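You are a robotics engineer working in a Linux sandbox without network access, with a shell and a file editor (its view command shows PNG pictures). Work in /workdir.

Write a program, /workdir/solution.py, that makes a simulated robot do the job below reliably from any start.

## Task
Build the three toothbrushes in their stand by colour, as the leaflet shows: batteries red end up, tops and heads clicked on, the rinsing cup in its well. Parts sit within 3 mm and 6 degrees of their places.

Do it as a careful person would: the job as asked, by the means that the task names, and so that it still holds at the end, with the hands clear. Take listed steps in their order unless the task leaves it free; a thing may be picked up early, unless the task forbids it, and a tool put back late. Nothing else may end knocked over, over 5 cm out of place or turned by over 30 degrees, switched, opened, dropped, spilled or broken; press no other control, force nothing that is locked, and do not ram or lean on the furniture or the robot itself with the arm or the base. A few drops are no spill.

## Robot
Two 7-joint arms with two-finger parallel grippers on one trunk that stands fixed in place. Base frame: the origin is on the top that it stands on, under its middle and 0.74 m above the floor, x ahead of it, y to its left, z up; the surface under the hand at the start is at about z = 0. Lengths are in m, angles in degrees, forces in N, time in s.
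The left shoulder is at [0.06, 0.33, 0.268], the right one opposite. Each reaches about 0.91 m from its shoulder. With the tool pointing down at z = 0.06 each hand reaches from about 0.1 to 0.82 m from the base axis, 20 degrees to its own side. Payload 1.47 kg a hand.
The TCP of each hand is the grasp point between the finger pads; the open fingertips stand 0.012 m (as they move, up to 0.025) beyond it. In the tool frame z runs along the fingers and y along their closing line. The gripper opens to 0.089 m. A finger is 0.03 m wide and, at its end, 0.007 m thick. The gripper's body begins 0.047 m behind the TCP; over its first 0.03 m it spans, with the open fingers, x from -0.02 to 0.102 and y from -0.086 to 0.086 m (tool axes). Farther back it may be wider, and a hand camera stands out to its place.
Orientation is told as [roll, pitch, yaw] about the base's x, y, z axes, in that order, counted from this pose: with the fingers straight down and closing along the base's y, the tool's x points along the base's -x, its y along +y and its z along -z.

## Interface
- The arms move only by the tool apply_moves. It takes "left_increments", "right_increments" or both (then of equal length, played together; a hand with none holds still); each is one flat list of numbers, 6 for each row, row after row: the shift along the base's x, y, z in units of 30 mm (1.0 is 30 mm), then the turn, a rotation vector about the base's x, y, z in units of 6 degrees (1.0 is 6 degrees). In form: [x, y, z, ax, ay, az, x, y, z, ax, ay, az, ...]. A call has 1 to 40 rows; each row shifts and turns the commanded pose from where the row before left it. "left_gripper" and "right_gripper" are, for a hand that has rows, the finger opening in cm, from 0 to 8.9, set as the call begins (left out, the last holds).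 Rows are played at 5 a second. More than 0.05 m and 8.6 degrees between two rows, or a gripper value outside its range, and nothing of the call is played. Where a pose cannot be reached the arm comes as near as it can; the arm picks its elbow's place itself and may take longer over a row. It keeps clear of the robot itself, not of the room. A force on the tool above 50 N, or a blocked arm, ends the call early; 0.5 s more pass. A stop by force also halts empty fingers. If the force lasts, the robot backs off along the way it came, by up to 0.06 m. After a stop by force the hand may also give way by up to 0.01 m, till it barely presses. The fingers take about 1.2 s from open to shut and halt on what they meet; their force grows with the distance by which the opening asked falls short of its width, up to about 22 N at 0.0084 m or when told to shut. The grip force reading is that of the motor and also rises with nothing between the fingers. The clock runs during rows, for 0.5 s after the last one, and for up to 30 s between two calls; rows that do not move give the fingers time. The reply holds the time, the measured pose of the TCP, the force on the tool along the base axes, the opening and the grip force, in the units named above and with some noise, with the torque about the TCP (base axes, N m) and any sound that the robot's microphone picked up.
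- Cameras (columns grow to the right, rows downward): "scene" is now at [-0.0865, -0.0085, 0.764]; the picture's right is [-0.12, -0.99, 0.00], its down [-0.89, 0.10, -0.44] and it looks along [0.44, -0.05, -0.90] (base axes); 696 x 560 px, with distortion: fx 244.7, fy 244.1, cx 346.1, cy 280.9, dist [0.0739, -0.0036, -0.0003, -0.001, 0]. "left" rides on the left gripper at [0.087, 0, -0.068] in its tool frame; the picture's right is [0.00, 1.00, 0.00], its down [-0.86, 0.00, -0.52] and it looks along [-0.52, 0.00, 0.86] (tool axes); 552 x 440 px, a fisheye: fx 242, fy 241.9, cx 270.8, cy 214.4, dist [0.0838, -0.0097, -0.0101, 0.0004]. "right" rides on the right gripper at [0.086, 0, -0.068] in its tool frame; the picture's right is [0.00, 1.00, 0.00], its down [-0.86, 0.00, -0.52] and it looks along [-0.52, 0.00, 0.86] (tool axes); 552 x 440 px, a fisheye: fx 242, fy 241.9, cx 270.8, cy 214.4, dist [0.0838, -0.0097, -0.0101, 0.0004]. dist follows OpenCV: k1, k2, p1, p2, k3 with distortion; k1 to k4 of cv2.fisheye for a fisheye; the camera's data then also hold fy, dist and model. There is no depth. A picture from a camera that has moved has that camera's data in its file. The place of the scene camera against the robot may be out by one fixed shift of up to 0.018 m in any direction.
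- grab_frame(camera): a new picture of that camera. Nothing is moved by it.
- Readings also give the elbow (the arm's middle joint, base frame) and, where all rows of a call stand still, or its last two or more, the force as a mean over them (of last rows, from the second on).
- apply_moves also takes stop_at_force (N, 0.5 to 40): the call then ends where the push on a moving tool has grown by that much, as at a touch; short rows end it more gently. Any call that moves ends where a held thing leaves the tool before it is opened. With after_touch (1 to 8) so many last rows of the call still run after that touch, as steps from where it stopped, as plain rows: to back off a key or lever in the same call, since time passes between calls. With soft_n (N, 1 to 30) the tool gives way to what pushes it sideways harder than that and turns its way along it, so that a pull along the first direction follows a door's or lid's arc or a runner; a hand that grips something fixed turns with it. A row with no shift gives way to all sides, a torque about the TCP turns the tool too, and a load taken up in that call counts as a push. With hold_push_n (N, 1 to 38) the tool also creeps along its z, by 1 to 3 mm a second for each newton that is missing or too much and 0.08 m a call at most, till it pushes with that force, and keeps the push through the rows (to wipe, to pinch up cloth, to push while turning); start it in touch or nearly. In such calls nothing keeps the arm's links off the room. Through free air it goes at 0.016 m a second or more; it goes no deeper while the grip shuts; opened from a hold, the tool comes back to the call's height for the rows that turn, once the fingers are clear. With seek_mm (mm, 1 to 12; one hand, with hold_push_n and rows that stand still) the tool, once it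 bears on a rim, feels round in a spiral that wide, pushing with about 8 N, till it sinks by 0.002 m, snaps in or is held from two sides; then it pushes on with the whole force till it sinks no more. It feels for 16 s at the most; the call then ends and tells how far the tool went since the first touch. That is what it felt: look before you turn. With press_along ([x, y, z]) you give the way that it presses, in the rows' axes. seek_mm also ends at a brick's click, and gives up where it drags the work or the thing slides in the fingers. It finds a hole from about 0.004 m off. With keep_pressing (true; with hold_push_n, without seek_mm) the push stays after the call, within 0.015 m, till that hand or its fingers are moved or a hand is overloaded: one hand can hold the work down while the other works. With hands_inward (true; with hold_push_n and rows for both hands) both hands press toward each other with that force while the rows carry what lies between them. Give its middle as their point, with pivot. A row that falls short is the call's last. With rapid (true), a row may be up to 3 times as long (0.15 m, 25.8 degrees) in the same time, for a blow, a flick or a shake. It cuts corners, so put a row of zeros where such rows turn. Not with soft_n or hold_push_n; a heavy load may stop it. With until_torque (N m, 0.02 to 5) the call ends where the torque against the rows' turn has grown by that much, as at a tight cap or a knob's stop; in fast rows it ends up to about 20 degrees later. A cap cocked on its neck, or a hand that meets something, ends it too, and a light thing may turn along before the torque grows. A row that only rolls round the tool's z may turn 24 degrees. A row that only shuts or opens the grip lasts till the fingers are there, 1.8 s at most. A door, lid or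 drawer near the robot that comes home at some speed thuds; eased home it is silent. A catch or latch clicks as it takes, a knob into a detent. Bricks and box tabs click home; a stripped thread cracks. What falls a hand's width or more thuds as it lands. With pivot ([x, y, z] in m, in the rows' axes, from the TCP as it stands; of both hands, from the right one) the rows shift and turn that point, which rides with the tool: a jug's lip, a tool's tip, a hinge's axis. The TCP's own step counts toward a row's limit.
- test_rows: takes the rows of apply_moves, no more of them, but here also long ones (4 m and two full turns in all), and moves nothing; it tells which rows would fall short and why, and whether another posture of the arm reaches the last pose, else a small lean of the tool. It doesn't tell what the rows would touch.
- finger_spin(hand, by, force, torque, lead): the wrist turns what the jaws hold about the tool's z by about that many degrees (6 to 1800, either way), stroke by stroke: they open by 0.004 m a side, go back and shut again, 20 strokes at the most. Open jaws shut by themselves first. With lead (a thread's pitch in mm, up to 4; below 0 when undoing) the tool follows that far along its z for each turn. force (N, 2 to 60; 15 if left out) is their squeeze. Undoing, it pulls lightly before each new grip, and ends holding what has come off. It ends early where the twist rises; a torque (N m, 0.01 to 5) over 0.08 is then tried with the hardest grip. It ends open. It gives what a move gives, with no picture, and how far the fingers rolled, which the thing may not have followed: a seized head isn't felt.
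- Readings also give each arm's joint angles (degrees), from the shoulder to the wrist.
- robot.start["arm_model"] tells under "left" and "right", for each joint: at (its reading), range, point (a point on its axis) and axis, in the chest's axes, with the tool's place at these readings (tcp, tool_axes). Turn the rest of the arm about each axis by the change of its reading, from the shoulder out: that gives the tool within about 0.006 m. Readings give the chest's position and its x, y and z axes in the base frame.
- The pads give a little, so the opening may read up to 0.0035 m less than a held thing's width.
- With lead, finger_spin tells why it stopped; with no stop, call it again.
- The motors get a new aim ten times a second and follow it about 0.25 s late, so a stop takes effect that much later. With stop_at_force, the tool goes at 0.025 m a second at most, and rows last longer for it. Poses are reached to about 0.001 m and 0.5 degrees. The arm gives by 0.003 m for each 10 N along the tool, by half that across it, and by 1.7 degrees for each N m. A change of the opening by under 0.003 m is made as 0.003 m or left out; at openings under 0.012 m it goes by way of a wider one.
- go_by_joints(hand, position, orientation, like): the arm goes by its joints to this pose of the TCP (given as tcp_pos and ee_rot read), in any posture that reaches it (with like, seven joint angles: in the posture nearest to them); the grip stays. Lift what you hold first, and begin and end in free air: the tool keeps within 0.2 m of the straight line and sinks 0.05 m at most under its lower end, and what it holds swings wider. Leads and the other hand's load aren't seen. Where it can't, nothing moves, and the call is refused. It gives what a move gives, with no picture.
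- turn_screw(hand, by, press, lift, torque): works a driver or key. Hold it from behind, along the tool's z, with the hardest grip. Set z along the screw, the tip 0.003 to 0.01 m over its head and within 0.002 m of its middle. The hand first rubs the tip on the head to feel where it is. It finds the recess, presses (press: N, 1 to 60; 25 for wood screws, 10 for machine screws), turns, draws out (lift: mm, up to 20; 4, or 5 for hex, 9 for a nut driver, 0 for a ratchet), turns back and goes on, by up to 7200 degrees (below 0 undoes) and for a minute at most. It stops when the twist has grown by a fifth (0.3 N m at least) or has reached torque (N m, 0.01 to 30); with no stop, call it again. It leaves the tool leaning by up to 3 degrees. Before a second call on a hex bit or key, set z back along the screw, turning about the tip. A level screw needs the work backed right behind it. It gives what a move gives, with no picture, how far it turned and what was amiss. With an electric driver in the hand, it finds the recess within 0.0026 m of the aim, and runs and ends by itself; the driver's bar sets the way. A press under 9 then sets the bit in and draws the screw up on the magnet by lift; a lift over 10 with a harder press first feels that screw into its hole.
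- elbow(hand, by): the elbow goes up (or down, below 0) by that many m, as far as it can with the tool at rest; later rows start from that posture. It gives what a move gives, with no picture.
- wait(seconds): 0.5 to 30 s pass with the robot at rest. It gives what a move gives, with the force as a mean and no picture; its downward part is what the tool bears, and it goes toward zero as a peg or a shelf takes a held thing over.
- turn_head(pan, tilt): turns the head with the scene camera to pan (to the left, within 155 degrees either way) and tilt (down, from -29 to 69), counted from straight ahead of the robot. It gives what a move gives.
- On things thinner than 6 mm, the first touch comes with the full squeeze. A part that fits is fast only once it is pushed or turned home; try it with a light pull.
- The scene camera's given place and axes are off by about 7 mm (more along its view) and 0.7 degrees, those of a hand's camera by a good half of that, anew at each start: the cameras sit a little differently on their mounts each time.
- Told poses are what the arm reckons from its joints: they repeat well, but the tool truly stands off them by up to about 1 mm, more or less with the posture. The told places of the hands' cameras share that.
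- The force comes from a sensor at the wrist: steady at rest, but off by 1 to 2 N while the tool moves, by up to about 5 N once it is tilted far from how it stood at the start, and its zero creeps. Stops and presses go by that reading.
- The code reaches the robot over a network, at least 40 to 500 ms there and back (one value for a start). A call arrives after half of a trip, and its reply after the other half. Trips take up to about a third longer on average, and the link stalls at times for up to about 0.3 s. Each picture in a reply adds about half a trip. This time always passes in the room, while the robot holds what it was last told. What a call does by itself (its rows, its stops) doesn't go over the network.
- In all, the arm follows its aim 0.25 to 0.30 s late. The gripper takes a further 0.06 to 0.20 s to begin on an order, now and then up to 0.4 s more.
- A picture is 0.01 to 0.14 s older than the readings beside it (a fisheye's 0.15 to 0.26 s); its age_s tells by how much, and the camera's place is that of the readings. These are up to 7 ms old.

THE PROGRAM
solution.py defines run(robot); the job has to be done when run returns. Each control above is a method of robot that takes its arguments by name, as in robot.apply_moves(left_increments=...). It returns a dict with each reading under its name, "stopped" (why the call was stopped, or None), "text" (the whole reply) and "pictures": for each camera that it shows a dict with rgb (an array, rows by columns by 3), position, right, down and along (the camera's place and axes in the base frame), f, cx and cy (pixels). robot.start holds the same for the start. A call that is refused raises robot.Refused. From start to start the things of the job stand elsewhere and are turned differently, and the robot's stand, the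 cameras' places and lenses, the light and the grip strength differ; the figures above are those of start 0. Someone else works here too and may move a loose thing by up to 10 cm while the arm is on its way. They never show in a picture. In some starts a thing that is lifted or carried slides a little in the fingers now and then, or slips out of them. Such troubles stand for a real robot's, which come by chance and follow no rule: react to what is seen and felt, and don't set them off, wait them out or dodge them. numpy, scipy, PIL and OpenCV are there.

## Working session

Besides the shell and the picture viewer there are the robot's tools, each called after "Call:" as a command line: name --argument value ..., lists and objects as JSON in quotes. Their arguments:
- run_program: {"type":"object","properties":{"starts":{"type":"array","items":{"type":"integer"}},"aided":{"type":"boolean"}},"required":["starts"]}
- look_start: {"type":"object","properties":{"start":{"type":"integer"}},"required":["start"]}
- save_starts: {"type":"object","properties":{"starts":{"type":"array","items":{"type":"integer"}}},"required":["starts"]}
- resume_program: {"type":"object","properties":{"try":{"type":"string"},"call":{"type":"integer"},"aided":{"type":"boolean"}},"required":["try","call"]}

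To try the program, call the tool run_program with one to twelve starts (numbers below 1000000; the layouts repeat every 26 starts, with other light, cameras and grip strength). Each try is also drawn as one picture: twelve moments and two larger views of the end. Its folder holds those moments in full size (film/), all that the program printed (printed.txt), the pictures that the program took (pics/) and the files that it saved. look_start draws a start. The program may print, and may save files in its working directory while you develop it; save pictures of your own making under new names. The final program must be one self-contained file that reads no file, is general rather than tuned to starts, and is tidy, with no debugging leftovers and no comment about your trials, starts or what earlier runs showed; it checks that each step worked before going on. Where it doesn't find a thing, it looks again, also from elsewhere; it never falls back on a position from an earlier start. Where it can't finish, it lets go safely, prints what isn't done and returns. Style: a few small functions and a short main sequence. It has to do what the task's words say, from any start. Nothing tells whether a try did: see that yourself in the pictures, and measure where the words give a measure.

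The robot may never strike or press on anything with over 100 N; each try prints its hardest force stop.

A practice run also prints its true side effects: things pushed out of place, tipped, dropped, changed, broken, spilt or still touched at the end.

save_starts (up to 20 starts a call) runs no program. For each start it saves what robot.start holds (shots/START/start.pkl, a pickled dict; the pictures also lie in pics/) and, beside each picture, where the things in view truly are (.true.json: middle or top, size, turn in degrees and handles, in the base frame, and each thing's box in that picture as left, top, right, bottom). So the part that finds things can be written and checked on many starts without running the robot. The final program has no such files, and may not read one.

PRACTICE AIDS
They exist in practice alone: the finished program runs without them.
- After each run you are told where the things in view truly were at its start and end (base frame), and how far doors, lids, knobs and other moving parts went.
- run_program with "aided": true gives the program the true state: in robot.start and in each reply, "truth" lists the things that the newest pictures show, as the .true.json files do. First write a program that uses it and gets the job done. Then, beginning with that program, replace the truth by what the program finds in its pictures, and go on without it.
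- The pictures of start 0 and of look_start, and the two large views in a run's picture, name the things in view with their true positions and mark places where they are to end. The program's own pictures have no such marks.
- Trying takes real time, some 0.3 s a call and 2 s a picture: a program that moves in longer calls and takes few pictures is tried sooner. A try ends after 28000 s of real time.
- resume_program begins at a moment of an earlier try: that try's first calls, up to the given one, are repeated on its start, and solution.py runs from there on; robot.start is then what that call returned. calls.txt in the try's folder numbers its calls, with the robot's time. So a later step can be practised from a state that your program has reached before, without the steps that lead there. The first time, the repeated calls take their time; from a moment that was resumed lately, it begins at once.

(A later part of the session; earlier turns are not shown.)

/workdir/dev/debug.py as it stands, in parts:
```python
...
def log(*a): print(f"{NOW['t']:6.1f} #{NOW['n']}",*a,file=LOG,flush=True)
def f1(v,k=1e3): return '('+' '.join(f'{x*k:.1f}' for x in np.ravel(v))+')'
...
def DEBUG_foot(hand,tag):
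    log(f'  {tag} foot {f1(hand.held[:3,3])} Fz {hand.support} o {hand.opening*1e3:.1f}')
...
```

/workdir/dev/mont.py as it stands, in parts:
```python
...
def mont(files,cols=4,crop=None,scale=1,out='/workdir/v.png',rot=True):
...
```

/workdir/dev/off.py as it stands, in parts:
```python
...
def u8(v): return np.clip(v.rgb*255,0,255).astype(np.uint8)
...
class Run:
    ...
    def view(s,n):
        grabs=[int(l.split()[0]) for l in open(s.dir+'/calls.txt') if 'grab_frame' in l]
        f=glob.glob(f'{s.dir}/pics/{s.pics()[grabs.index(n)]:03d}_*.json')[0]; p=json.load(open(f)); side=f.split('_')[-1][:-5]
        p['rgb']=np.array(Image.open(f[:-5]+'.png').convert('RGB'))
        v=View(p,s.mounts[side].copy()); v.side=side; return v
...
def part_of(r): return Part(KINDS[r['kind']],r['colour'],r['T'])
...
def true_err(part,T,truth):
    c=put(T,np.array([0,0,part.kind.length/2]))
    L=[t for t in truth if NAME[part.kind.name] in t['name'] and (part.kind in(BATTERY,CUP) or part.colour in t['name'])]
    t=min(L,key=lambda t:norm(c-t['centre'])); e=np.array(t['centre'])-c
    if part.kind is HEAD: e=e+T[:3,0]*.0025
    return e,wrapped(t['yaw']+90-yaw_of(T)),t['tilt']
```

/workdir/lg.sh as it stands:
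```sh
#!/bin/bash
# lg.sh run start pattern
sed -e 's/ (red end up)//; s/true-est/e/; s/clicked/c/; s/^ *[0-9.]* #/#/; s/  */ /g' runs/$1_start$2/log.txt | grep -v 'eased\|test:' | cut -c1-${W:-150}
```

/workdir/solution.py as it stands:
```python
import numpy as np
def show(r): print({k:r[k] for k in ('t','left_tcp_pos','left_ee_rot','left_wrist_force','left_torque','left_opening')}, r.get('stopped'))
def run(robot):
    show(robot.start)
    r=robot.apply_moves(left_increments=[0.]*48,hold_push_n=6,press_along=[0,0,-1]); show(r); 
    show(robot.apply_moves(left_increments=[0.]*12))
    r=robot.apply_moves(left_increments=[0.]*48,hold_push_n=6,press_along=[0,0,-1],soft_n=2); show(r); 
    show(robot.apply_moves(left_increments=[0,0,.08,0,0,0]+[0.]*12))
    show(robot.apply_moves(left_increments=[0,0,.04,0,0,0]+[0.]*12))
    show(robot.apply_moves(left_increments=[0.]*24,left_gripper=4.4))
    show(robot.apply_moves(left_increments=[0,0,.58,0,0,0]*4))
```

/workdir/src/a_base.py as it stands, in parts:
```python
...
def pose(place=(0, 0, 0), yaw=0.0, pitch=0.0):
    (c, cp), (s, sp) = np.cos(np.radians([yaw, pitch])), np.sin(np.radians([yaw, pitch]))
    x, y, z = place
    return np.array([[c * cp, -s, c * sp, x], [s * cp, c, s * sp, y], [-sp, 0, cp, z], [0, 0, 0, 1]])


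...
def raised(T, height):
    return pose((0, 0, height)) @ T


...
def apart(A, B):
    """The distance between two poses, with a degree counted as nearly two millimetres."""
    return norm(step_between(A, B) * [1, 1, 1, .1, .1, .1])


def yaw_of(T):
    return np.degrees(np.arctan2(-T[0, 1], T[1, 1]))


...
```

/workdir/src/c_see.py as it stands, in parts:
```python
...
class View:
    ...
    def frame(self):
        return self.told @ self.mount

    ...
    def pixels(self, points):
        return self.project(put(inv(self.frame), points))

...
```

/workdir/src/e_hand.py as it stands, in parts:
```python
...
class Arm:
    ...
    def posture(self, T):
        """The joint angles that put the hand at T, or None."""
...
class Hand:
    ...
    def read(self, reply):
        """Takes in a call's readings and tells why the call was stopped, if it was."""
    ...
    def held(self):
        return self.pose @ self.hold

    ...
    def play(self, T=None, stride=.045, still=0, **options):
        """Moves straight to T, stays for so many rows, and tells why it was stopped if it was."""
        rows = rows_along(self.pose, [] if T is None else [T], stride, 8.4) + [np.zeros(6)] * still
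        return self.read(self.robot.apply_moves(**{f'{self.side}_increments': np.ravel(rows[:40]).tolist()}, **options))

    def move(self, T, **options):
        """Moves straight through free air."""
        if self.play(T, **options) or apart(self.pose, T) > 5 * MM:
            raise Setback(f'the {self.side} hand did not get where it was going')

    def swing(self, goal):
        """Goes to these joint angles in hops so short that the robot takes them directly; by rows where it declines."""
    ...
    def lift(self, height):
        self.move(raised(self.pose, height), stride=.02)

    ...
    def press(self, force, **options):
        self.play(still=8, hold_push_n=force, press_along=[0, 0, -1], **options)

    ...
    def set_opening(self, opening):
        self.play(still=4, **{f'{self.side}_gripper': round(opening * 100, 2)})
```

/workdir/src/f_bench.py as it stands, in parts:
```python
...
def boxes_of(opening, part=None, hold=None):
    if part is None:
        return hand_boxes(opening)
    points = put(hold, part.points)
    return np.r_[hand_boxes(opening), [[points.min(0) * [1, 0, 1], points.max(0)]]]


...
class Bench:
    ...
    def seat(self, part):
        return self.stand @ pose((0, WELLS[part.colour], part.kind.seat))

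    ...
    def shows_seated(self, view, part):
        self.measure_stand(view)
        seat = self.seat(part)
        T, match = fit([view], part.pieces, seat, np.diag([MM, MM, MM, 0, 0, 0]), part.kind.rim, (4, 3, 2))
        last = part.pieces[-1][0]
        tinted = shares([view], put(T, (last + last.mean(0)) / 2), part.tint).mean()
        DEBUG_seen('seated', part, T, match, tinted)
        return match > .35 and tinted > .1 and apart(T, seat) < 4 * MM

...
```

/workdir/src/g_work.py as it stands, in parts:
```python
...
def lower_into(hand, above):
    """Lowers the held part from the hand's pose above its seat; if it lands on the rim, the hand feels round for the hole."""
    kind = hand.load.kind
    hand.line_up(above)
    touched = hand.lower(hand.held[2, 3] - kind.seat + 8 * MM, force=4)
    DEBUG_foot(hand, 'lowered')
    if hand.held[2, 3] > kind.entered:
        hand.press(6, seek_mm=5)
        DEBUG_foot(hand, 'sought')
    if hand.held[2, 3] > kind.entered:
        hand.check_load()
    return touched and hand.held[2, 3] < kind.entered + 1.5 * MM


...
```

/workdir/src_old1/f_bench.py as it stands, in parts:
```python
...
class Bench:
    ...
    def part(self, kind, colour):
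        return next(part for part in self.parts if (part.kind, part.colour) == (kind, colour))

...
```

```bash
cd /workdir && python3 - <<'E'
import re
def sub(f,a,b):
    s=open(f).read(); assert s.count(a)==1,(f,a,s.count(a)); open(f,'w').write(s.replace(a,b))
sub('src/g_work.py','''    if hand.held[2, 3] > kind.entered:
        hand.press(6, seek_mm=5)
        DEBUG_foot(hand, 'sought')
''','''    for feeling in ({}, {'seek_mm': 5}):
        if hand.held[2, 3] > kind.entered:
            hand.press(6, **feeling)
            DEBUG_foot(hand, 'sought')
''')
sub('src/g_work.py','''if it lands on the rim, the hand feels round for the hole."""''','''if it catches, the hand presses and then feels round."""''')
sub('src/e_hand.py','''self.play(still=8, hold_push_n''','''self.play(still=14, hold_push_n''')
sub('src/e_hand.py','''    def move(self, T, **options):
        """Moves straight through free air."""
        if self.play(T, **options) or apart(self.pose, T) > 5 * MM:''','''    def move(self, T, slack=5 * MM, **options):
        """Moves straight through free air."""
        if self.play(T, **options) or apart(self.pose, T) > slack:''')
sub('src/e_hand.py','''self.move(raised(self.pose, height), stride=.02)''','''self.move(raised(self.pose, height), slack=12 * MM, stride=.02)''')
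sub('src/f_bench.py','''return match > .35 and tinted > .1 and''','''return match > (.2 if part.kind is BATTERY else .35) and tinted > .06 and''')
E
cat > dev/drops.py <<'E'

# ---- injected drops (development only)
DROPS={}
_pick=pick_up
def pick_up(bench,hand,part,hold):
    if not DROPS:
        rng=np.random.default_rng(int(abs(hand.robot.start['left_tcp_pos'][0]*1e4+hand.robot.start['right_tcp_pos'][1]*1e5)))
        for k,c in DROPKINDS:
            DROPS[k,c or COLOURS[rng.integers(3)]]=rng.choice([0,0,.15,.4])
    _pick(bench,hand,part,hold)
    share=DROPS.pop((part.kind.name,part.colour),None); DROPS[0]=0
    if share is not None:
        if share:
            way=bench.way(hand,hand.pose,raised(pose(bench.seat(part)[:3,3],yaw_of(hand.pose)),.15),boxes_of(hand.opening,hand.load,hand.hold))
            if way: hand.move(way[0]); hand.swing(hand.arm.posture(way[int(share*30)]))
        log('DROP',part,share,f1(hand.held[:3,3]))
        hand.robot.apply_moves(**{f'{hand.side}_increments':[0.]*18,f'{hand.side}_gripper':part.kind.width*100+1.0})
        hand.set_opening(0); hand.set_opening(0)
E
echo "DROPKINDS=[('head',None),('cup','yellow'),('grip',None)]" > dev/dropkinds.py
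cat > buildd.sh <<'E'
#!/bin/bash
cd /workdir; cat src/*.py dev/debug.py dev/dropkinds.py dev/drops.py > solution.py; python3 -m py_compile solution.py; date
E
chmod +x buildd.sh; ./buildd.sh
```

```text
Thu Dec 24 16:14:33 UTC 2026
```

Call:
run_program --starts '[43,44,46,47,48,50,51]' --aided true

```text
start 43: the program ran to its end; ended at 1382 s after 879 calls; force stops 0; side effects: none; picture: runs/030_start43/film.png
truly, at the start (base frame, m): toothbrush stand middle [0.23, -0.027, 0.015], turned -37.0 degrees; rinsing cup middle [0.185, -0.378, 0.041], turned -91.0 degrees; blue brush grip middle [0.44, 0.195, 0.037], turned 126.0 degrees; battery middle [0.473, 0.06, 0.025], turned -56.0 degrees; pink brush grip middle [0.302, 0.299, 0.037], turned 150.0 degrees; battery middle [0.45, -0.11, 0.025], turned 64.0 degrees; green brush grip middle [0.483, -0.017, 0.037], turned -119.0 degrees; battery middle [0.467, -0.329, 0.025], turned -87.0 degrees; blue motor top middle [0.552, 0.199, 0.014], turned -98.0 degrees; blue brush head middle [0.439, -0.311, 0.054], turned -106.0 degrees; pink motor top middle [0.36, 0.129, 0.014], turned -167.0 degrees; pink brush head middle [0.426, -0.359, 0.054], turned -106.0 degrees; green motor top middle [0.372, 0.212, 0.014], turned -112.0 degrees; green brush head middle [0.453, -0.263, 0.054], turned -106.0 degrees; parts block middle [0.414, -0.304, 0.016], turned -106.0 degrees; leaflet middle [0.666, -0.09, 0.133], turned -87.0 degrees
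truly, at the end (base frame, m): toothbrush stand middle [0.23, -0.027, 0.015], turned -37.0 degrees; rinsing cup middle [0.305, -0.078, 0.051], turned -85.0 degrees; blue brush grip middle [0.154, 0.035, 0.047], turned 88.0 degrees; pink brush grip middle [0.201, -0.002, 0.047], turned 99.0 degrees; green brush grip middle [0.25, -0.037, 0.047], turned -139.0 degrees; blue motor top middle [0.154, 0.035, 0.113], turned -38.0 degrees; blue brush head middle [0.153, 0.034, 0.171], turned -38.0 degrees; pink motor top middle [0.201, -0.002, 0.113], turned -36.0 degrees; pink brush head middle [0.201, -0.003, 0.171], turned -37.0 degrees; green motor top middle [0.25, -0.037, 0.113], turned -36.0 degrees; green brush head middle [0.249, -0.039, 0.171], turned -37.0 degrees; parts block middle [0.413, -0.305, 0.016], turned -106.0 degrees
the blue grip slipped out of the fingers; looking again
the blue head slipped out of the fingers; looking again
the yellow cup slipped out of the fingers; looking again
the toothbrushes are built and the cup is in its well

start 44: the program ran to its end; ended at 1877 s after 1145 calls; force stops 0; side effects: none; picture: runs/030_start44/film.png
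truly, at the start (base frame, m): toothbrush stand middle [0.321, -0.047, 0.015], turned -9.0 degrees; rinsing cup middle [0.219, -0.245, 0.041], turned -141.0 degrees; blue brush grip middle [0.414, 0.352, 0.037], turned 122.0 degrees; battery middle [0.262, -0.338, 0.025], turned 116.0 degrees; pink brush grip middle [0.316, 0.143, 0.037], turned -72.0 degrees; battery middle [0.239, -0.145, 0.025], turned 155.0 degrees; green brush grip middle [0.253, 0.179, 0.037], turned -2.0 degrees; battery middle [0.302, -0.263, 0.025], turned -178.0 degrees; blue motor top middle [0.484, 0.345, 0.014], turned 118.0 degrees; blue brush head middle [0.428, -0.264, 0.054], turned -95.0 degrees; pink motor top middle [0.335, 0.218, 0.014], turned 1.0 degrees; pink brush head middle [0.423, -0.314, 0.054], turned -95.0 degrees; green motor top middle [0.438, 0.172, 0.014], turned 60.0 degrees; green brush head middle [0.432, -0.214, 0.054], turned -95.0 degrees; leaflet middle [0.603, 0.066, 0.133], turned -93.0 degrees; parts block middle [0.401, -0.262, 0.016], turned -95.0 degrees
truly, at the end (base frame, m): toothbrush stand middle [0.321, -0.047, 0.015], turned -9.0 degrees; rinsing cup middle [0.167, -0.204, 0.027], turned -128.0 degrees; blue brush grip middle [0.225, -0.028, 0.047], turned 54.0 degrees; pink brush grip middle [0.285, -0.037, 0.047], turned 172.0 degrees; green brush grip middle [0.344, -0.046, 0.047], turned -11.0 degrees; blue motor top middle [0.225, -0.028, 0.113], turned -8.0 degrees; blue brush head middle [0.225, -0.03, 0.171], turned -9.0 degrees; pink motor top middle [0.285, -0.037, 0.113], turned -8.0 degrees; pink brush head middle [0.284, -0.038, 0.171], turned -9.0 degrees; green motor top middle [0.344, -0.046, 0.113], turned -10.0 degrees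; green brush head middle [0.344, -0.047, 0.171], turned -8.0 degrees; parts block middle [0.401, -0.263, 0.016], turned -95.0 degrees
the pink grip slipped out of the fingers; looking again
the blue head slipped out of the fingers; looking again
the yellow cup slipped out of the fingers; looking again
the fingers did not close on the yellow cup; looking again
the fingers did not close on the yellow cup; looking again
the fingers did not close on the yellow cup; looking again
the fingers did not close on the yellow cup; looking again
the fingers did not close on the yellow cup; looking again
the fingers did not close on the yellow cup; looking again
giving up: the yellow cup cannot be built in
not done: yellow cup

start 46: the program ran to its end; ended at 1718 s after 899 calls; force stops 0; side effects: none; picture: runs/030_start46/film.png
truly, at the start (base frame, m): toothbrush stand middle [0.248, 0.046, 0.015], turned 42.0 degrees; rinsing cup middle [0.175, -0.365, 0.041], turned -96.0 degrees; blue brush grip middle [0.569, 0.23, 0.037], turned 58.0 degrees; battery middle [0.38, -0.223, 0.025], turned -81.0 degrees; pink brush grip middle [0.386, 0.335, 0.037], turned -107.0 degrees; battery middle [0.318, -0.233, 0.025], turned -76.0 degrees; green brush grip middle [0.289, 0.225, 0.037], turned -71.0 degrees; battery middle [0.278, -0.308, 0.025], turned -137.0 degrees; blue motor top middle [0.368, 0.446, 0.014], turned -74.0 degrees; blue brush head middle [0.463, -0.197, 0.054], turned -68.0 degrees; pink motor top middle [0.459, 0.083, 0.014], turned -173.0 degrees; pink brush head middle [0.481, -0.244, 0.054], turned -68.0 degrees; green motor top middle [0.472, 0.226, 0.014], turned 163.0 degrees; green brush head middle [0.444, -0.151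, 0.054], turned -68.0 degrees; parts block middle [0.438, -0.207, 0.016], turned -68.0 degrees; leaflet middle [0.672, -0.048, 0.133], turned -88.0 degrees
truly, at the end (base frame, m): toothbrush stand middle [0.248, 0.046, 0.015], turned 42.0 degrees; rinsing cup middle [0.175, -0.365, 0.041], turned -96.0 degrees; blue brush grip middle [0.173, -0.015, 0.047], turned -9.0 degrees; pink brush grip middle [0.217, 0.024, 0.047], turned -143.0 degrees; green brush grip middle [0.262, 0.065, 0.047], turned -104.0 degrees; blue motor top middle [0.173, -0.015, 0.113], turned 42.0 degrees; blue brush head middle [0.377, -0.164, 0.021], turned -64.0 degrees; pink motor top middle [0.217, 0.024, 0.113], turned 42.0 degrees; pink brush head middle [0.481, -0.244, 0.054], turned -68.0 degrees; green motor top middle [0.262, 0.065, 0.113], turned 42.0 degrees; green brush head middle [0.445, -0.151, 0.054], turned -68.0 degrees; parts block middle [0.439, -0.208, 0.016], turned -68.0 degrees
the pink grip slipped out of the fingers; looking again
the blue head slipped out of the fingers; looking again
no hand can get at the blue head; looking again
no hand can get at the blue head; looking again
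the fingers did not close on the blue head; looking again
the fingers did not close on the blue head; looking again
no hand can get at the blue head; looking again
no hand can get at the blue head; looking again
giving up: the blue head cannot be built in
not done: blue head, pink head, green head, yellow cup

start 47: the program ran to its end; ended at 1992 s after 1109 calls; force stops 0; side effects: none; picture: runs/030_start47/film.png
truly, at the start (base frame, m): toothbrush stand middle [0.235, -0.046, 0.015], turned 106.0 degrees; rinsing cup middle [0.264, -0.375, 0.041], turned 64.0 degrees; blue brush grip middle [0.428, 0.286, 0.037], turned 15.0 degrees; battery middle [0.376, -0.126, 0.025], turned -95.0 degrees; pink brush grip middle [0.487, 0.164, 0.037], turned 138.0 degrees; battery middle [0.388, -0.027, 0.025], turned 152.0 degrees; green brush grip middle [0.308, 0.388, 0.037], turned 119.0 degrees; battery middle [0.364, 0.081, 0.025], turned -160.0 degrees; blue motor top middle [0.415, 0.17, 0.037], turned -50.0 degrees; blue brush head middle [0.473, -0.304, 0.054], turned -98.0 degrees; pink motor top middle [0.452, 0.073, 0.014], turned -145.0 degrees; pink brush head middle [0.466, -0.354, 0.054], turned -98.0 degrees; green motor top middle [0.324, 0.237, 0.014], turned 1.0 degrees; green brush head middle [0.48, -0.255, 0.054], turned -98.0 degrees; leaflet middle [0.639, -0.028, 0.133], turned -85.0 degrees; parts block middle [0.447, -0.3, 0.016], turned -98.0 degrees
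truly, at the end (base frame, m): toothbrush stand middle [0.235, -0.046, 0.015], turned 106.0 degrees; rinsing cup middle [0.206, 0.04, 0.051], turned 139.0 degrees; blue brush grip middle [0.257, -0.141, 0.047], turned 27.0 degrees; pink brush grip middle [0.24, -0.083, 0.047], turned 93.0 degrees; green brush grip middle [0.225, -0.024, 0.047], turned 45.0 degrees; blue motor top middle [0.257, -0.141, 0.113], turned 107.0 degrees; blue brush head middle [0.259, -0.14, 0.171], turned 113.0 degrees; pink motor top middle [0.24, -0.083, 0.113], turned 104.0 degrees; pink brush head middle [0.242, -0.083, 0.171], turned 106.0 degrees; green motor top middle [0.225, -0.024, 0.113], turned 104.0 degrees; green brush head middle [0.227, -0.024, 0.171], turned 105.0 degrees; parts block middle [0.446, -0.301, 0.016], turned -98.0 degrees
the blue grip slipped out of the fingers; looking again
the blue head slipped out of the fingers; looking again
the front of the blue head is not to be seen; looking again
the yellow cup slipped out of the fingers; looking again
the fingers did not close on the yellow cup; looking again
the toothbrushes are built and the cup is in its well

start 48: the program ran to its end; ended at 1645 s after 948 calls; force stops 0; side effects: none; picture: runs/030_start48/film.png
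truly, at the start (base frame, m): toothbrush stand middle [0.234, 0.054, 0.015], turned -153.0 degrees; rinsing cup middle [0.243, -0.409, 0.041], turned -134.0 degrees; blue brush grip middle [0.49, 0.265, 0.037], turned 84.0 degrees; battery middle [0.401, -0.001, 0.025], turned -96.0 degrees; pink brush grip middle [0.414, 0.157, 0.037], turned 19.0 degrees; battery middle [0.23, -0.185, 0.025], turned -110.0 degrees; green brush grip middle [0.432, -0.06, 0.037], turned 148.0 degrees; battery middle [0.172, -0.165, 0.025], turned 72.0 degrees; blue motor top middle [0.451, 0.379, 0.014], turned 13.0 degrees; blue brush head middle [0.437, -0.217, 0.054], turned -102.0 degrees; pink motor top middle [0.27, 0.211, 0.014], turned -1.0 degrees; pink brush head middle [0.427, -0.266, 0.054], turned -102.0 degrees; green motor top middle [0.321, 0.327, 0.014], turned 153.0 degrees; green brush head middle [0.447, -0.168, 0.054], turned -102.0 degrees; parts block middle [0.411, -0.212, 0.016], turned -102.0 degrees; leaflet middle [0.615, 0.012, 0.133], turned -85.0 degrees
truly, at the end (base frame, m): toothbrush stand middle [0.234, 0.054, 0.015], turned -153.0 degrees; rinsing cup middle [0.155, 0.01, 0.051], turned -30.0 degrees; blue brush grip middle [0.323, 0.095, 0.047], turned 52.0 degrees; pink brush grip middle [0.269, 0.068, 0.047], turned -5.0 degrees; green brush grip middle [0.216, 0.041, 0.047], turned 125.0 degrees; blue motor top middle [0.323, 0.095, 0.113], turned -152.0 degrees; blue brush head middle [0.322, 0.097, 0.171], turned -153.0 degrees; pink motor top middle [0.269, 0.068, 0.113], turned -151.0 degrees; pink brush head middle [0.268, 0.07, 0.171], turned -150.0 degrees; green motor top middle [0.216, 0.041, 0.113], turned -153.0 degrees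; green brush head middle [0.215, 0.043, 0.171], turned -152.0 degrees; parts block middle [0.41, -0.213, 0.016], turned -102.0 degrees
the pink grip slipped out of the fingers; looking again
the blue top slipped out of the fingers; looking again
the green top slipped out of the fingers; looking again
the pink head slipped out of the fingers; looking again
the yellow cup slipped out of the fingers; looking again
the toothbrushes are built and the cup is in its well

start 50: the program ran to its end; ended at 1453 s after 862 calls; force stops 0; side effects: none; picture: runs/030_start50/film.png
truly, at the start (base frame, m): toothbrush stand middle [0.337, -0.008, 0.015], turned -143.0 degrees; rinsing cup middle [0.256, -0.309, 0.041], turned -19.0 degrees; blue brush grip middle [0.281, 0.157, 0.037], turned 38.0 degrees; battery middle [0.525, -0.201, 0.025], turned 62.0 degrees; pink brush grip middle [0.172, 0.396, 0.037], turned 133.0 degrees; battery middle [0.312, -0.184, 0.025], turned 35.0 degrees; green brush grip middle [0.159, 0.193, 0.037], turned 56.0 degrees; battery middle [0.517, -0.139, 0.025], turned -149.0 degrees; blue motor top middle [0.567, 0.32, 0.014], turned 57.0 degrees; blue brush head middle [0.46, -0.259, 0.054], turned -86.0 degrees; pink motor top middle [0.355, 0.18, 0.014], turned 81.0 degrees; pink brush head middle [0.463, -0.308, 0.054], turned -86.0 degrees; green motor top middle [0.445, 0.22, 0.014], turned 26.0 degrees; green brush head middle [0.457, -0.209, 0.054], turned -86.0 degrees; parts block middle [0.434, -0.26, 0.016], turned -86.0 degrees; leaflet middle [0.656, 0.024, 0.133], turned -90.0 degrees
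truly, at the end (base frame, m): toothbrush stand middle [0.337, -0.008, 0.015], turned -143.0 degrees; rinsing cup middle [0.267, -0.066, 0.051], turned 49.0 degrees; blue brush grip middle [0.417, 0.048, 0.047], turned -9.0 degrees; pink brush grip middle [0.369, 0.011, 0.047], turned -10.0 degrees; green brush grip middle [0.321, -0.025, 0.047], turned 122.0 degrees; blue motor top middle [0.417, 0.048, 0.113], turned -142.0 degrees; blue brush head middle [0.416, 0.05, 0.171], turned -143.0 degrees; pink motor top middle [0.369, 0.011, 0.113], turned -143.0 degrees; pink brush head middle [0.368, 0.012, 0.171], turned -143.0 degrees; green motor top middle [0.321, -0.025, 0.113], turned -143.0 degrees; green brush head middle [0.32, -0.024, 0.171], turned -140.0 degrees; parts block middle [0.433, -0.258, 0.016], turned -86.0 degrees
the blue grip slipped out of the fingers; looking again
the green head slipped out of the fingers; looking again
the yellow cup slipped out of the fingers; looking again
the toothbrushes are built and the cup is in its well

start 51: the program ran to its end; ended at 1487 s after 858 calls; force stops 0; side effects: none; picture: runs/030_start51/film.png
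truly, at the start (base frame, m): toothbrush stand middle [0.223, 0.077, 0.015], turned 165.0 degrees; rinsing cup middle [0.289, -0.233, 0.041], turned -122.0 degrees; blue brush grip middle [0.312, 0.303, 0.037], turned 66.0 degrees; battery middle [0.313, -0.068, 0.025], turned 2.0 degrees; pink brush grip middle [0.287, 0.431, 0.037], turned -70.0 degrees; battery middle [0.304, -0.403, 0.025], turned 41.0 degrees; green brush grip middle [0.537, 0.327, 0.037], turned -21.0 degrees; battery middle [0.413, 0.044, 0.025], turned 43.0 degrees; blue motor top middle [0.378, 0.385, 0.014], turned 170.0 degrees; blue brush head middle [0.428, -0.137, 0.054], turned -88.0 degrees; pink motor top middle [0.421, 0.149, 0.014], turned 154.0 degrees; pink brush head middle [0.43, -0.187, 0.054], turned -88.0 degrees; green motor top middle [0.386, 0.268, 0.014], turned 94.0 degrees; green brush head middle [0.426, -0.087, 0.054], turned -88.0 degrees; leaflet middle [0.586, 0.047, 0.133], turned -90.0 degrees; parts block middle [0.402, -0.138, 0.016], turned -88.0 degrees
truly, at the end (base frame, m): toothbrush stand middle [0.223, 0.077, 0.015], turned 165.0 degrees; rinsing cup middle [0.135, 0.096, 0.051], turned 28.0 degrees; blue brush grip middle [0.316, 0.046, 0.047], turned 27.0 degrees; pink brush grip middle [0.259, 0.063, 0.047], turned -146.0 degrees; green brush grip middle [0.201, 0.079, 0.047], turned -144.0 degrees; blue motor top middle [0.316, 0.046, 0.113], turned 164.0 degrees; blue brush head middle [0.317, 0.048, 0.171], turned 164.0 degrees; pink motor top middle [0.259, 0.063, 0.113], turned 165.0 degrees; pink brush head middle [0.259, 0.064, 0.171], turned 164.0 degrees; green motor top middle [0.201, 0.079, 0.113], turned 163.0 degrees; green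 brush head middle [0.201, 0.08, 0.171], turned 165.0 degrees
the blue grip slipped out of the fingers; looking again
the pink head slipped out of the fingers; looking again
the yellow cup slipped out of the fingers; looking again
the toothbrushes are built and the cup is in its well
```

```bash
cd /workdir && echo 44; ./lg.sh 030 44 | sed -n '/DROP yellow/,$p' | head -40 | cut -c1-170; echo 47;  ./lg.sh 030 47 | sed -n '/DROP blue head/,$p' | head -100 | cut -c1-170
```

```text
44
#735 DROP yellow cup 0.0 (220.7 -246.7 70.2)
#737 PRINT the yellow cup slipped out of the fingers; looking again
#767 fallen yellow cup 0.43 taken False (199.4 -210.2 45.4) (175.2 123.5) e (0.7 2.4 4.2) tilt 87
#767 found yellow cup (199.0 -230.3 22.7) (142.9 85.5) e (-0.4 0.7 1.1) tilt 87
#775 stand 0.83 (0.1 -0.7) 0.1
#775 seated yellow cup 0.00 0.00 (409.6 -56.5 10.0) e (-243.6 -148.5 -24.0) tilt 87
#793 fallen yellow cup 0.40 taken False (201.1 -214.5 41.8) (168.0 117.0) e (0.7 1.9 3.8) tilt 87
#793 found yellow cup (199.0 -230.3 22.7) (142.9 85.5) e (-0.4 0.7 1.1) tilt 87
#794 PLAN yellow cup right cost 4.6 from (18.7 -22.1 4.1) tw 40 p -40 to (25.3 -41.8 4.1) tw -50 p -40
#799 relocated yellow cup 0.69 (198.8 -230.7 22.7) e (-0.2 1.0 1.1) tilt 87
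#803 PRINT the fingers did not close on the yellow cup; looking again
#834 fallen yellow cup 0.35 taken False (200.1 -204.3 47.3) (-178.4 128.4) e (1.0 3.2 5.2) tilt 87
#834 found yellow cup (201.0 -227.6 22.7) (142.4 85.5) e (0.4 0.7 1.1) tilt 87
#842 stand 0.83 (0.1 -0.8) 0.1
#842 seated yellow cup 0.00 0.00 (409.6 -56.5 10.0) e (-240.6 -145.5 -24.0) tilt 87
#860 fallen yellow cup 0.80 taken False (201.9 -227.0 25.8) (143.7 88.5) e (0.1 0.7 0.1) tilt 87
#860 found yellow cup (201.0 -227.6 22.7) (142.4 85.5) e (0.4 0.7 1.1) tilt 87
#861 PLAN yellow cup right cost 4.6 from (18.9 -21.8 4.1) tw 41 p -40 to (25.3 -41.8 4.1) tw -50 p -40
#866 relocated yellow cup 0.60 (200.9 -227.6 22.7) e (0.6 0.9 1.1) tilt 87
#870 PRINT the fingers did not close on the yellow cup; looking again
#901 fallen yellow cup 0.22 taken False (186.0 -178.7 63.8) (-113.5 141.9) e (-7.9 -1.1 -4.5) tilt 88
#901 found yellow cup (200.3 -228.1 22.7) (141.5 85.5) e (-0.3 -0.3 1.1) tilt 88
#909 stand 0.84 (0.2 -1.0) 0.1
#909 seated yellow cup 0.00 0.00 (409.7 -56.7 10.0) e (-241.7 -146.3 -24.0) tilt 88
#927 fallen yellow cup 0.77 taken False (201.7 -227.3 26.0) (143.7 89.2) e (-0.7 0.0 0.4) tilt 88
#927 found yellow cup (200.3 -228.1 22.7) (141.5 85.5) e (-0.3 -0.3 1.1) tilt 88
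#928 PLAN yellow cup right cost 4.7 from (18.8 -21.8 4.1) tw 41 p -40 to (25.3 -41.8 4.1) tw -50 p -40
#933 relocated yellow cup 0.65 (200.8 -228.6 22.7) e (-0.4 0.6 1.1) tilt 88
#937 PRINT the fingers did not close on the yellow cup; looking again
#968 fallen yellow cup 0.41 taken False (199.6 -213.3 40.7) (172.3 123.9) e (2.2 5.7 9.1) tilt 88
#968 found yellow cup (199.8 -228.4 22.7) (141.8 85.5) e (0.4 0.2 1.1) tilt 88
#976 stand 0.82 (0.2 -0.8) 0.1
#976 seated yellow cup 0.00 0.00 (409.6 -56.4 10.0) e (-241.6 -146.6 -24.0) tilt 88
#994 fallen yellow cup 0.77 taken False (200.7 -228.2 26.0) (143.2 89.3) e (0.2 0.7 0.5) tilt 88
#994 found yellow cup (199.8 -228.4 22.7) (141.8 85.5) e (0.4 0.2 1.1) tilt 88
#995 PLAN yellow cup right cost 4.7 from (18.8 -21.9 4.1) tw 41 p -40 to (25.3 -41.8 4.1) tw -50 p -40
#1000 relocated yellow cup 0.59 (200.4 -229.4 22.7) e (0.0 1.4 1.1) tilt 88
#1004 PRINT the fingers did not close on the yellow cup; looking again
#1035 fallen yellow cup 0.23 taken False (187.0 -179.1 66.2) (-113.3 142.5) e (-10.2 -2.0 -6.7) tilt 88
#1035 found yellow cup (199.3 -229.0 22.7) (141.5 85.5) e (-0.3 -0.4 1.1) tilt 88
47
#539 DROP blue head 0.4 (401.3 -208.9 189.2)
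#540 txt: heard: thud
#541 PRINT the blue head slipped out of the fingers; looking again
#571 fallen blue head 0.65 taken False (386.9 -185.7 7.6) (170.2 93.4) e (1.4 3.0 2.6) tilt 93
#571 found blue head (387.1 -186.0 7.5) (169.0 90.0) e (1.2 2.4 0.5) tilt 93
#578 stand 0.78 (0.8 -0.5) -0.4
#578 seated blue head 0.00 0.00 (257.2 -141.8 134.0) e (92.4 -37.8 -162.5) tilt 93 dyaw -25
#594 fallen blue head 0.67 taken False (386.2 -185.5 7.7) (170.3 93.3) e (2.1 2.8 2.4) tilt 93
#594 found blue head (387.1 -186.0 7.5) (169.0 90.0) e (1.2 2.4 0.5) tilt 93
#595 PLAN blue head right cost 1.6 from (36.2 -18.1 2.8) tw 37 p 0 to (40.0 -12.3 2.8) tw 121 p 0
#600 relocated blue head 0.81 (387.1 -185.6 7.5) e (1.3 2.9 0.5) tilt 93
#608 set foot (399.8 -149.0 7.5) Fz 0.8 o 14.8
#614 PLAN blue head right cost 3.6 from (40.0 -11.5 3.1) tw -42 p -40 to (40.0 -10.4 3.4) tw -84 p 50
#620 relocated blue head 0.65 (400.2 -148.5 7.5) e (1.7 -0.0 0.5) tilt 93
#629 set foot (399.8 -79.5 1.2) Fz 2.4 o 11.2
#644 relocated blue head 0.69 (400.0 -80.8 0.0) e (2.5 -0.2 -0.5) tilt 0 dyaw 90
#644 faced blue head 0.26 (400.0 -80.8 0.0) e (0.9 2.1 -0.5) tilt 0 dyaw 23
#653 relocated blue head 0.64 (399.9 -81.5 0.0) e (1.0 2.8 -0.5) tilt 0 dyaw 23
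#653 faced blue head 0.19 (399.9 -81.5 0.0) e (-0.9 2.8 -0.5) tilt 0 dyaw -24
#660 relocated blue head 0.69 (400.5 -80.8 0.0) e (-1.5 2.1 -0.5) tilt 0 dyaw -24
#660 faced blue head 0.15 (400.5 -80.8 0.0) e (1.3 1.5 -0.5) tilt 0 dyaw 46
#669 relocated blue head 0.63 (400.4 -80.9 0.0) e (1.4 1.6 -0.5) tilt 0 dyaw 46
#669 faced blue head 0.23 (400.4 -80.9 0.0) e (-0.0 2.3 -0.5) tilt 0 dyaw 9
#677 relocated blue head 0.68 (400.1 -80.2 0.0) e (0.3 1.7 -0.5) tilt 0 dyaw 9
#677 faced blue head 0.16 (400.1 -80.2 0.0) e (2.1 0.4 -0.5) tilt 0 dyaw 63
#686 relocated blue head 0.66 (400.4 -80.7 0.0) e (1.8 0.8 -0.5) tilt 0 dyaw 63
#686 faced blue head 0.23 (400.4 -80.7 0.0) e (-0.2 2.2 -0.5) tilt 0 dyaw 4
#686 PRINT the front of the blue head is not to be seen; looking again
#714 fallen blue head 0.33 taken False (398.7 -81.6 -23.4) (0.0 0.0) e (-0.2 -1.4 22.9) tilt 0 dyaw -143
#714 found blue head (399.7 -81.1 0.0) (0.0 0.0) e (1.7 2.2 -0.5) tilt 0 dyaw 32
#721 stand 0.78 (0.6 -0.5) -0.3
#721 seated blue head 0.00 0.00 (257.2 -141.8 134.0) e (140.3 60.2 -134.5) tilt 0 dyaw -105
#730 relocated blue head 0.60 (400.1 -81.0 0.0) e (1.2 2.1 -0.5) tilt 0 dyaw 32
#730 faced blue head 0.21 (400.1 -81.0 0.0) e (0.2 2.5 -0.5) tilt 0 dyaw 8
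#731 PLAN blue head right cost 0.2 from (40.0 -8.1 4.4) tw 134 p -0 to (25.7 -14.2 17.8) tw 28 p -0
#737 relocated blue head 0.39 (400.0 -81.7 0.0) e (0.3 3.2 -0.5) tilt 0 dyaw 8
#745 held 0.65 o 13.6 slid (-0.4 -1.5 2.0) e (-2.1 1.0 -2.0) tilt 0 dyaw 8
#745 stand 0.78 (-0.0 -0.1) -0.0
#749 felt foot (258.3 -145.7 151.6) Fz 0.7 o 13.6
#752 held 0.71 o 13.6 slid (-2.1 -0.4 -0.0) e (-1.1 1.0 0.2) tilt 1 dyaw 7
#752 stand 0.80 (-0.3 0.1) -0.1
#758 lowered foot (257.3 -141.9 145.3) Fz 0.8 o 13.6
#759 txt: heard: snap
#759 pressed foot (259.9 -139.7 133.3) Fz 17.9 o 13.6
#767 stand 0.77 (0.3 0.1) 0.2
#767 seated blue head 0.54 0.31 (258.1 -141.0 133.1) e (-1.5 0.3 1.4) tilt 0 dyaw 8
#771 PLAN pink head right cost 3.3 from (46.6 -35.4 6.2) tw 5 p -0 to (24.1 -8.4 17.8) tw -142 p -0
#776 relocated pink head 0.97 (467.1 -355.0 18.0) e (0.4 0.7 -0.5) tilt 0 dyaw 0
#784 held 0.71 o 13.2 slid (1.6 -0.2 -1.5) e (-1.7 0.4 1.7) tilt 1 dyaw -0
#784 stand 0.94 (0.0 -0.1) 0.5
#791 felt foot (240.4 -78.9 148.3) Fz 0.7 o 13.2
#794 held 0.78 o 13.2 slid (-0.4 0.2 -0.0) e (-1.4 0.7 0.4) tilt 1 dyaw 0
#794 stand 0.94 (-0.0 0.2) 0.0
#800 lowered foot (241.3 -83.4 144.6) Fz -1.1 o 13.2
#801 txt: heard: snap
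#801 pressed foot (244.2 -79.8 133.3) Fz 17.0 o 13.6
#810 stand 0.94 (-0.1 0.1) -0.2
#810 seated pink head 0.97 1.00 (241.9 -83.4 133.5) e (-2.3 0.7 1.0) tilt 1 dyaw 0
#814 PLAN green head right cost 3.1 from (48.2 -25.6 6.2) tw 18 p -0 to (22.5 -2.6 17.8) tw -134 p -0
#819 relocated green head 0.95 (481.3 -256.2 18.0) e (1.2 0.9 -0.5) tilt 0 dyaw 0
#827 held 0.75 o 12.8 slid (1.4 -0.4 -3.0) e (-1.6 0.1 1.0) tilt 0 dyaw -1
#827 stand 0.92 (-0.0 -0.0) 0.1
#830 felt foot (223.8 -21.9 149.1) Fz 0.6 o 12.8
#833 held 0.76 o 12.8 slid (0.2 0.2 0.0) e (-1.9 -0.0 0.8) tilt 0 dyaw -1
#833 stand 0.92 (0.1 0.1) -0.0
#835 lowered foot (225.4 -25.3 145.0) Fz 0.8 o 12.8
#836 txt: heard: snap
#836 pressed foot (227.5 -21.9 133.2) Fz 17.4 o 12.8
#844 stand 0.90 (-0.1 -0.2) 0.1
#844 seated green head 0.91 1.00 (225.6 -25.2 133.9) e (-1.0 0.5 0.6) tilt 0 dyaw -1
#848 PLAN yellow cup right cost 2.6 from (26.9 -37.5 7.4) tw 2 p -20 to (20.8 4.1 8.4) tw 6 p -20
#853 relocated yellow cup 0.68 (263.5 -374.8 0.0) e (0.5 -0.2 0.0) tilt 0
#857 DROP yellow cup 0.0 (263.4 -374.1 69.8)
#859 PRINT the yellow cup slipped out of the fingers; looking again
#889 fallen yellow cup 0.37 taken False (271.8 -343.0 -16.0) (70.4 50.1) e (-0.3 -2.6 16.7) tilt 87
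#889 found yellow cup (269.7 -355.9 22.7) (72.5 85.5) e (-0.0 0.9 1.1) tilt 87
#898 stand 0.89 (0.2 -0.1) 0.0
#898 seated yellow cup 0.00 0.00 (206.8 38.2 10.0) e (75.2 -354.2 -24.0) tilt 87
#912 fallen yellow cup 0.83 taken False (269.7 -356.2 25.7) (72.5 88.0) e (-0.0 1.1 -0.2) tilt 87
#912 found yellow cup (269.7 -355.9 22.7) (72.5 85.5) e (-0.0 0.9 1.1) tilt 87
#913 PLAN yellow cup right cost 4.1 from (27.7 -33.4 4.0) tw -55 p -20 to (26.5 -35.1 4.0) tw 17 p -20
#918 relocated yellow cup 0.74 (271.0 -357.1 22.7) e (-0.5 1.9 1.1) tilt 87
#922 PRINT the fingers did not close on the yellow cup; looking again
#953 fallen yellow cup 0.38 taken False (279.6 -350.6 -8.0) (79.2 56.0) e (-2.0 0.2 11.1) tilt 87
#953 found yellow cup (271.8 -356.5 22.7) (72.5 85.5) e (-0.0 0.5 0.1) tilt 87
#962 stand 0.90 (0.3 -0.5) 0.1
#962 seated yellow cup 0.00 0.00 (206.7 37.9 10.0) e (77.3 -354.9 -25.0) tilt 87
#976 fallen yellow cup 0.81 taken False (271.8 -357.0 25.1) (72.7 88.0) e (0.1 0.9 -0.5) tilt 87
#976 found yellow cup (271.8 -356.5 22.7) (72.5 85.5) e (-0.0 0.5 0.1) tilt 87
#977 PLAN yellow cup right cost 3.8 from (28.4 -31.7 3.6) tw -69 p -0 to (32.0 -28.0 3.6) tw -49 p -0
#982 relocated yellow cup 0.76 (272.4 -357.3 22.7) e (-0.2 1.2 0.1) tilt 87
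#990 set foot (298.4 -315.9 21.7) Fz -0.5 o 54.8
#996 PLAN yellow cup right cost 3.2 from (32.6 -27.0 4.1) tw -30 p -40 to (28.0 -33.4 5.4) tw -129 p 46
#1002 relocated yellow cup 0.87 (299.4 -315.5 22.7) e (-0.2 0.3 0.1) tilt 87
#1010 set foot (280.2 -319.7 0.4) Fz 1.1 o 55.2
#1016 PLAN yellow cup right cost 2.5 from (28.3 -32.0 7.4) tw 2 p -20 to (20.8 4.1 8.4) tw 6 p -20
#1021 relocated yellow cup 0.65 (278.9 -320.6 0.0) e (1.1 0.6 0.0) tilt 0
#1031 held 0.71 o 56.0 slid (0.7 -0.3 -0.5) e (-0.5 1.4 0.8) tilt 0
#1031 stand 0.79 (0.0 0.5) -0.2
#1034 lowered foot (206.9 39.0 9.4) Fz -1.2 o 56.0
```

```bash
cd /workdir && echo 46; ./lg.sh 030 46 | sed -n '/DROP blue head/,$p' | head -60 | cut -c1-170; for s in 43 44 48 50 51; do echo == $s; ./lg.sh 030 $s | grep -A14 'DROP .* head' | grep 'DROP\|fallen\|found\|faced\|PLAN'| cut -c1-150; done
```

```text
46
#557 DROP blue head 0.15 (436.0 -154.1 152.8)
#559 PRINT the blue head slipped out of the fingers; looking again
#589 fallen blue head 0.87 taken True (409.3 -148.8 27.2) (-155.1 98.6) e (-1.6 3.2 -0.7) tilt 98
#596 stand 0.97 (1.7 -0.7) 0.3
#596 seated blue head 0.00 0.00 (174.0 -16.4 134.0) e (200.3 -144.7 -149.5) tilt 98 dyaw -107
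#612 fallen blue head 0.86 taken False (409.7 -148.6 27.5) (-154.9 98.3) e (-2.1 3.1 -1.2) tilt 98
#612 found blue head (409.3 -148.8 27.2) (-155.1 98.6) e (-1.6 3.2 -0.7) tilt 98
#612 PRINT no hand can get at the blue head; looking again
#640 fallen blue head 0.86 taken True (409.4 -148.8 26.9) (-155.4 98.3) e (-1.6 3.1 -0.6) tilt 98
#647 stand 0.97 (1.5 -0.9) 0.1
#647 seated blue head 0.00 0.00 (173.6 -16.4 134.0) e (200.7 -144.7 -149.5) tilt 98 dyaw -107
#663 fallen blue head 0.85 taken False (409.5 -148.4 27.8) (-154.9 98.5) e (-1.9 2.9 -1.4) tilt 98
#663 found blue head (409.4 -148.8 26.9) (-155.4 98.3) e (-1.6 3.1 -0.6) tilt 98
#663 PRINT no hand can get at the blue head; looking again
#691 fallen blue head 0.87 taken True (409.4 -148.6 27.3) (-155.2 98.4) e (-1.7 3.1 -1.0) tilt 98
#698 stand 0.97 (1.5 -0.8) 0.3
#698 seated blue head 0.00 0.00 (173.7 -16.1 134.0) e (200.7 -145.0 -149.5) tilt 98 dyaw -107
#714 fallen blue head 0.84 taken False (409.5 -148.6 28.1) (-155.0 98.6) e (-1.8 3.1 -1.6) tilt 98
#714 found blue head (409.4 -148.6 27.3) (-155.2 98.4) e (-1.7 3.1 -1.0) tilt 98
#715 PLAN blue head left cost 15.2 from (36.6 -16.9 4.4) tw 95 p 28 to (46.6 -4.8 3.1) tw 82 p 20
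#721 relocated blue head 0.78 (407.0 -149.6 27.3) e (0.9 3.7 -1.0) tilt 98
#725 PRINT the fingers did not close on the blue head; looking again
#757 fallen blue head 0.88 taken True (409.8 -150.3 27.2) (-155.8 98.4) e (-0.9 3.4 -0.9) tilt 98
#764 stand 0.95 (1.8 -1.1) 0.3
#764 seated blue head 0.00 0.00 (174.0 -16.7 134.0) e (201.3 -145.5 -149.5) tilt 98 dyaw -108
#780 fallen blue head 0.83 taken False (410.1 -150.1 27.9) (-155.7 98.4) e (-1.2 3.2 -1.5) tilt 98
#780 found blue head (409.8 -150.3 27.2) (-155.8 98.4) e (-0.9 3.4 -0.9) tilt 98
#781 PLAN blue head left cost 15.2 from (36.6 -17.0 4.4) tw 94 p 28 to (46.6 -4.8 3.1) tw 82 p 20
#787 relocated blue head 0.78 (407.2 -151.0 27.2) e (1.8 3.9 -0.9) tilt 98
#791 PRINT the fingers did not close on the blue head; looking again
#823 fallen blue head 0.89 taken True (409.8 -150.2 27.1) (-154.1 98.5) e (-1.4 4.2 -0.7) tilt 98
#830 stand 0.97 (1.3 -0.8) 0.2
#830 seated blue head 0.00 0.00 (173.7 -16.3 134.0) e (201.6 -145.9 -149.5) tilt 98 dyaw -106
#846 fallen blue head 0.88 taken False (409.9 -149.8 27.8) (-153.8 98.4) e (-1.5 4.0 -1.5) tilt 98
#846 found blue head (409.8 -150.2 27.1) (-154.1 98.5) e (-1.4 4.2 -0.7) tilt 98
#846 PRINT no hand can get at the blue head; looking again
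#874 fallen blue head 0.86 taken True (409.8 -150.0 27.4) (-154.1 98.6) e (-1.4 4.0 -0.9) tilt 98
#881 stand 0.96 (1.4 -0.8) 0.1
#881 seated blue head 0.00 0.00 (173.8 -16.4 134.0) e (201.5 -145.8 -149.5) tilt 98 dyaw -106
#897 fallen blue head 0.85 taken False (410.0 -150.0 27.6) (-154.0 98.1) e (-1.6 4.1 -1.4) tilt 98
#897 found blue head (409.8 -150.0 27.4) (-154.1 98.6) e (-1.4 4.0 -0.9) tilt 98
#897 PRINT no hand can get at the blue head; looking again
#897 PRINT giving up: the blue head cannot be built in
#899 PRINT not done: blue head, pink head, green head, yellow cup
#899 cpu 179
== 43
#563 DROP blue head 0.4 (386.8 -129.0 177.0)
#596 fallen blue head 0.89 taken True (379.9 -128.7 4.5) (166.3 56.5) e (-1.7 4.0 0.4) tilt 57
#619 fallen blue head 0.81 taken False (379.7 -127.7 5.5) (166.3 56.5) e (-1.6 2.9 -0.7) tilt 57
#619 found blue head (379.9 -128.7 4.5) (166.3 56.5) e (-1.7 4.0 0.4) tilt 57
#620 PLAN blue head right cost 2.6 from (36.2 -12.4 4.4) tw -123 p -17 to (44.0 -10.3 3.7) tw -80 p 40
#649 faced blue head 0.31 (443.0 -80.6 0.0) e (-1.1 -0.8 -0.5) tilt 0 dyaw -20
#658 faced blue head 0.35 (442.5 -80.5 0.0) e (-1.5 -1.0 -0.5) tilt 0 dyaw -2
== 44
#567 DROP blue head 0.0 (429.4 -264.4 88.5)
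#599 fallen blue head 0.34 taken False (430.7 -277.2 -7.4) (106.8 12.7) e (2.0 6.2 25.8) tilt 0
#599 found blue head (428.9 -265.1 18.0) (0.0 0.0) e (1.6 0.9 -0.5) tilt 0 dyaw 0
#607 PLAN blue head right cost 6.5 from (42.9 -26.5 6.2) tw 15 p -0 to (22.5 -2.9 17.8) tw -20 p -0
== 48
#683 DROP pink head 0.0 (426.4 -267.2 88.3)
#715 fallen pink head 0.29 taken False (423.7 -271.6 -17.3) (0.0 0.0) e (4.6 3.6 34.8) tilt 0 dyaw 15
#715 found pink head (425.8 -267.4 18.0) (0.0 0.0) e (2.7 -0.1 -0.5) tilt 0 dyaw 3
#723 PLAN pink head right cost 3.1 from (42.6 -26.7 6.2) tw 22 p -0 to (26.8 6.8 17.8) tw 125 p -0
== 50
#639 DROP green head 0.15 (446.4 -176.4 150.5)
#671 fallen green head 0.36 taken False (450.0 -177.0 -2.5) (0.0 0.0) e (-0.6 1.0 20.0) tilt 0 dyaw -15
#671 found green head (448.3 -175.3 18.0) (0.0 0.0) e (1.2 -1.5 -0.5) tilt 0 dyaw 3
#679 PLAN green head right cost 3.4 from (44.8 -17.5 6.2) tw 18 p -0 to (32.0 -2.4 17.8) tw 102 p -0
== 51
#573 DROP pink head 0.15 (419.4 -148.6 167.9)
#605 fallen pink head 0.30 taken False (420.9 -151.9 -4.3) (0.0 0.0) e (2.0 4.5 21.8) tilt 0 dyaw -37
#605 found pink head (421.0 -149.3 18.0) (0.0 0.0) e (2.5 0.4 -0.5) tilt 0 dyaw -0
#613 PLAN pink head left cost 7.6 from (42.1 -14.9 6.2) tw 55 p -0 to (25.7 6.2 17.8) tw -52 p -0
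```

```bash
cd /workdir && cat > dev/t21.py <<'E'
from off import *
R=Run(sys.argv[1]); ims=[]
for r in R.rec:
    if r['tag']=='faced' and r['kind']=='head':
        v=R.view(r['pic']); c=v.pixels(put(r['T'],np.array([[0,0,.045]])))[0].astype(int)
        im=cv2.resize(u8(v)[max(c[1]-60,0):c[1]+60,max(c[0]-45,0):c[0]+45],None,fx=4,fy=4,interpolation=cv2.INTER_CUBIC)
        e,dy,_=true_err(part_of(r),r['T'],r['truth']); x,y,z=put(inv(r['T']@pose(yaw=dy)),v.frame[:3,3])
        cv2.putText(im,f"az {np.degrees(np.arctan2(y,-x)):.0f} d {np.hypot(x,y)*1e3:.0f} z {z*1e3:.0f}",(5,20),0,.6,(0,0,0),2); ims.append(im)
mont(ims,4)
E
cd dev && python3 t21.py 030_start47; cat mont.py
```

```text
import sys
from PIL import Image, ImageDraw
def mont(files,cols=4,crop=None,scale=1,out='/workdir/v.png',rot=True):
    ims=[]
    for f in files:
        m=Image.open(f).convert('RGB') if isinstance(f,str) else Image.fromarray(f)
        if rot: m=m.rotate(180)
        if crop: m=m.crop(crop)
        m=m.resize((int(m.width*scale),int(m.height*scale)),Image.BICUBIC)
        if isinstance(f,str): ImageDraw.Draw(m).text((3,3),f[-22:],fill=(255,255,0))
        ims.append(m)
    w,h=max(m.width for m in ims),max(m.height for m in ims)
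    W=Image.new('RGB',(w*cols,h*((len(ims)+cols-1)//cols)))
    for i,m in enumerate(ims): W.paste(m,((i%cols)*w,(i//cols)*h))
    W.save(out)
if __name__=='__main__':
    mont(sys.argv[3:],int(sys.argv[1]),None,float(sys.argv[2]))
```

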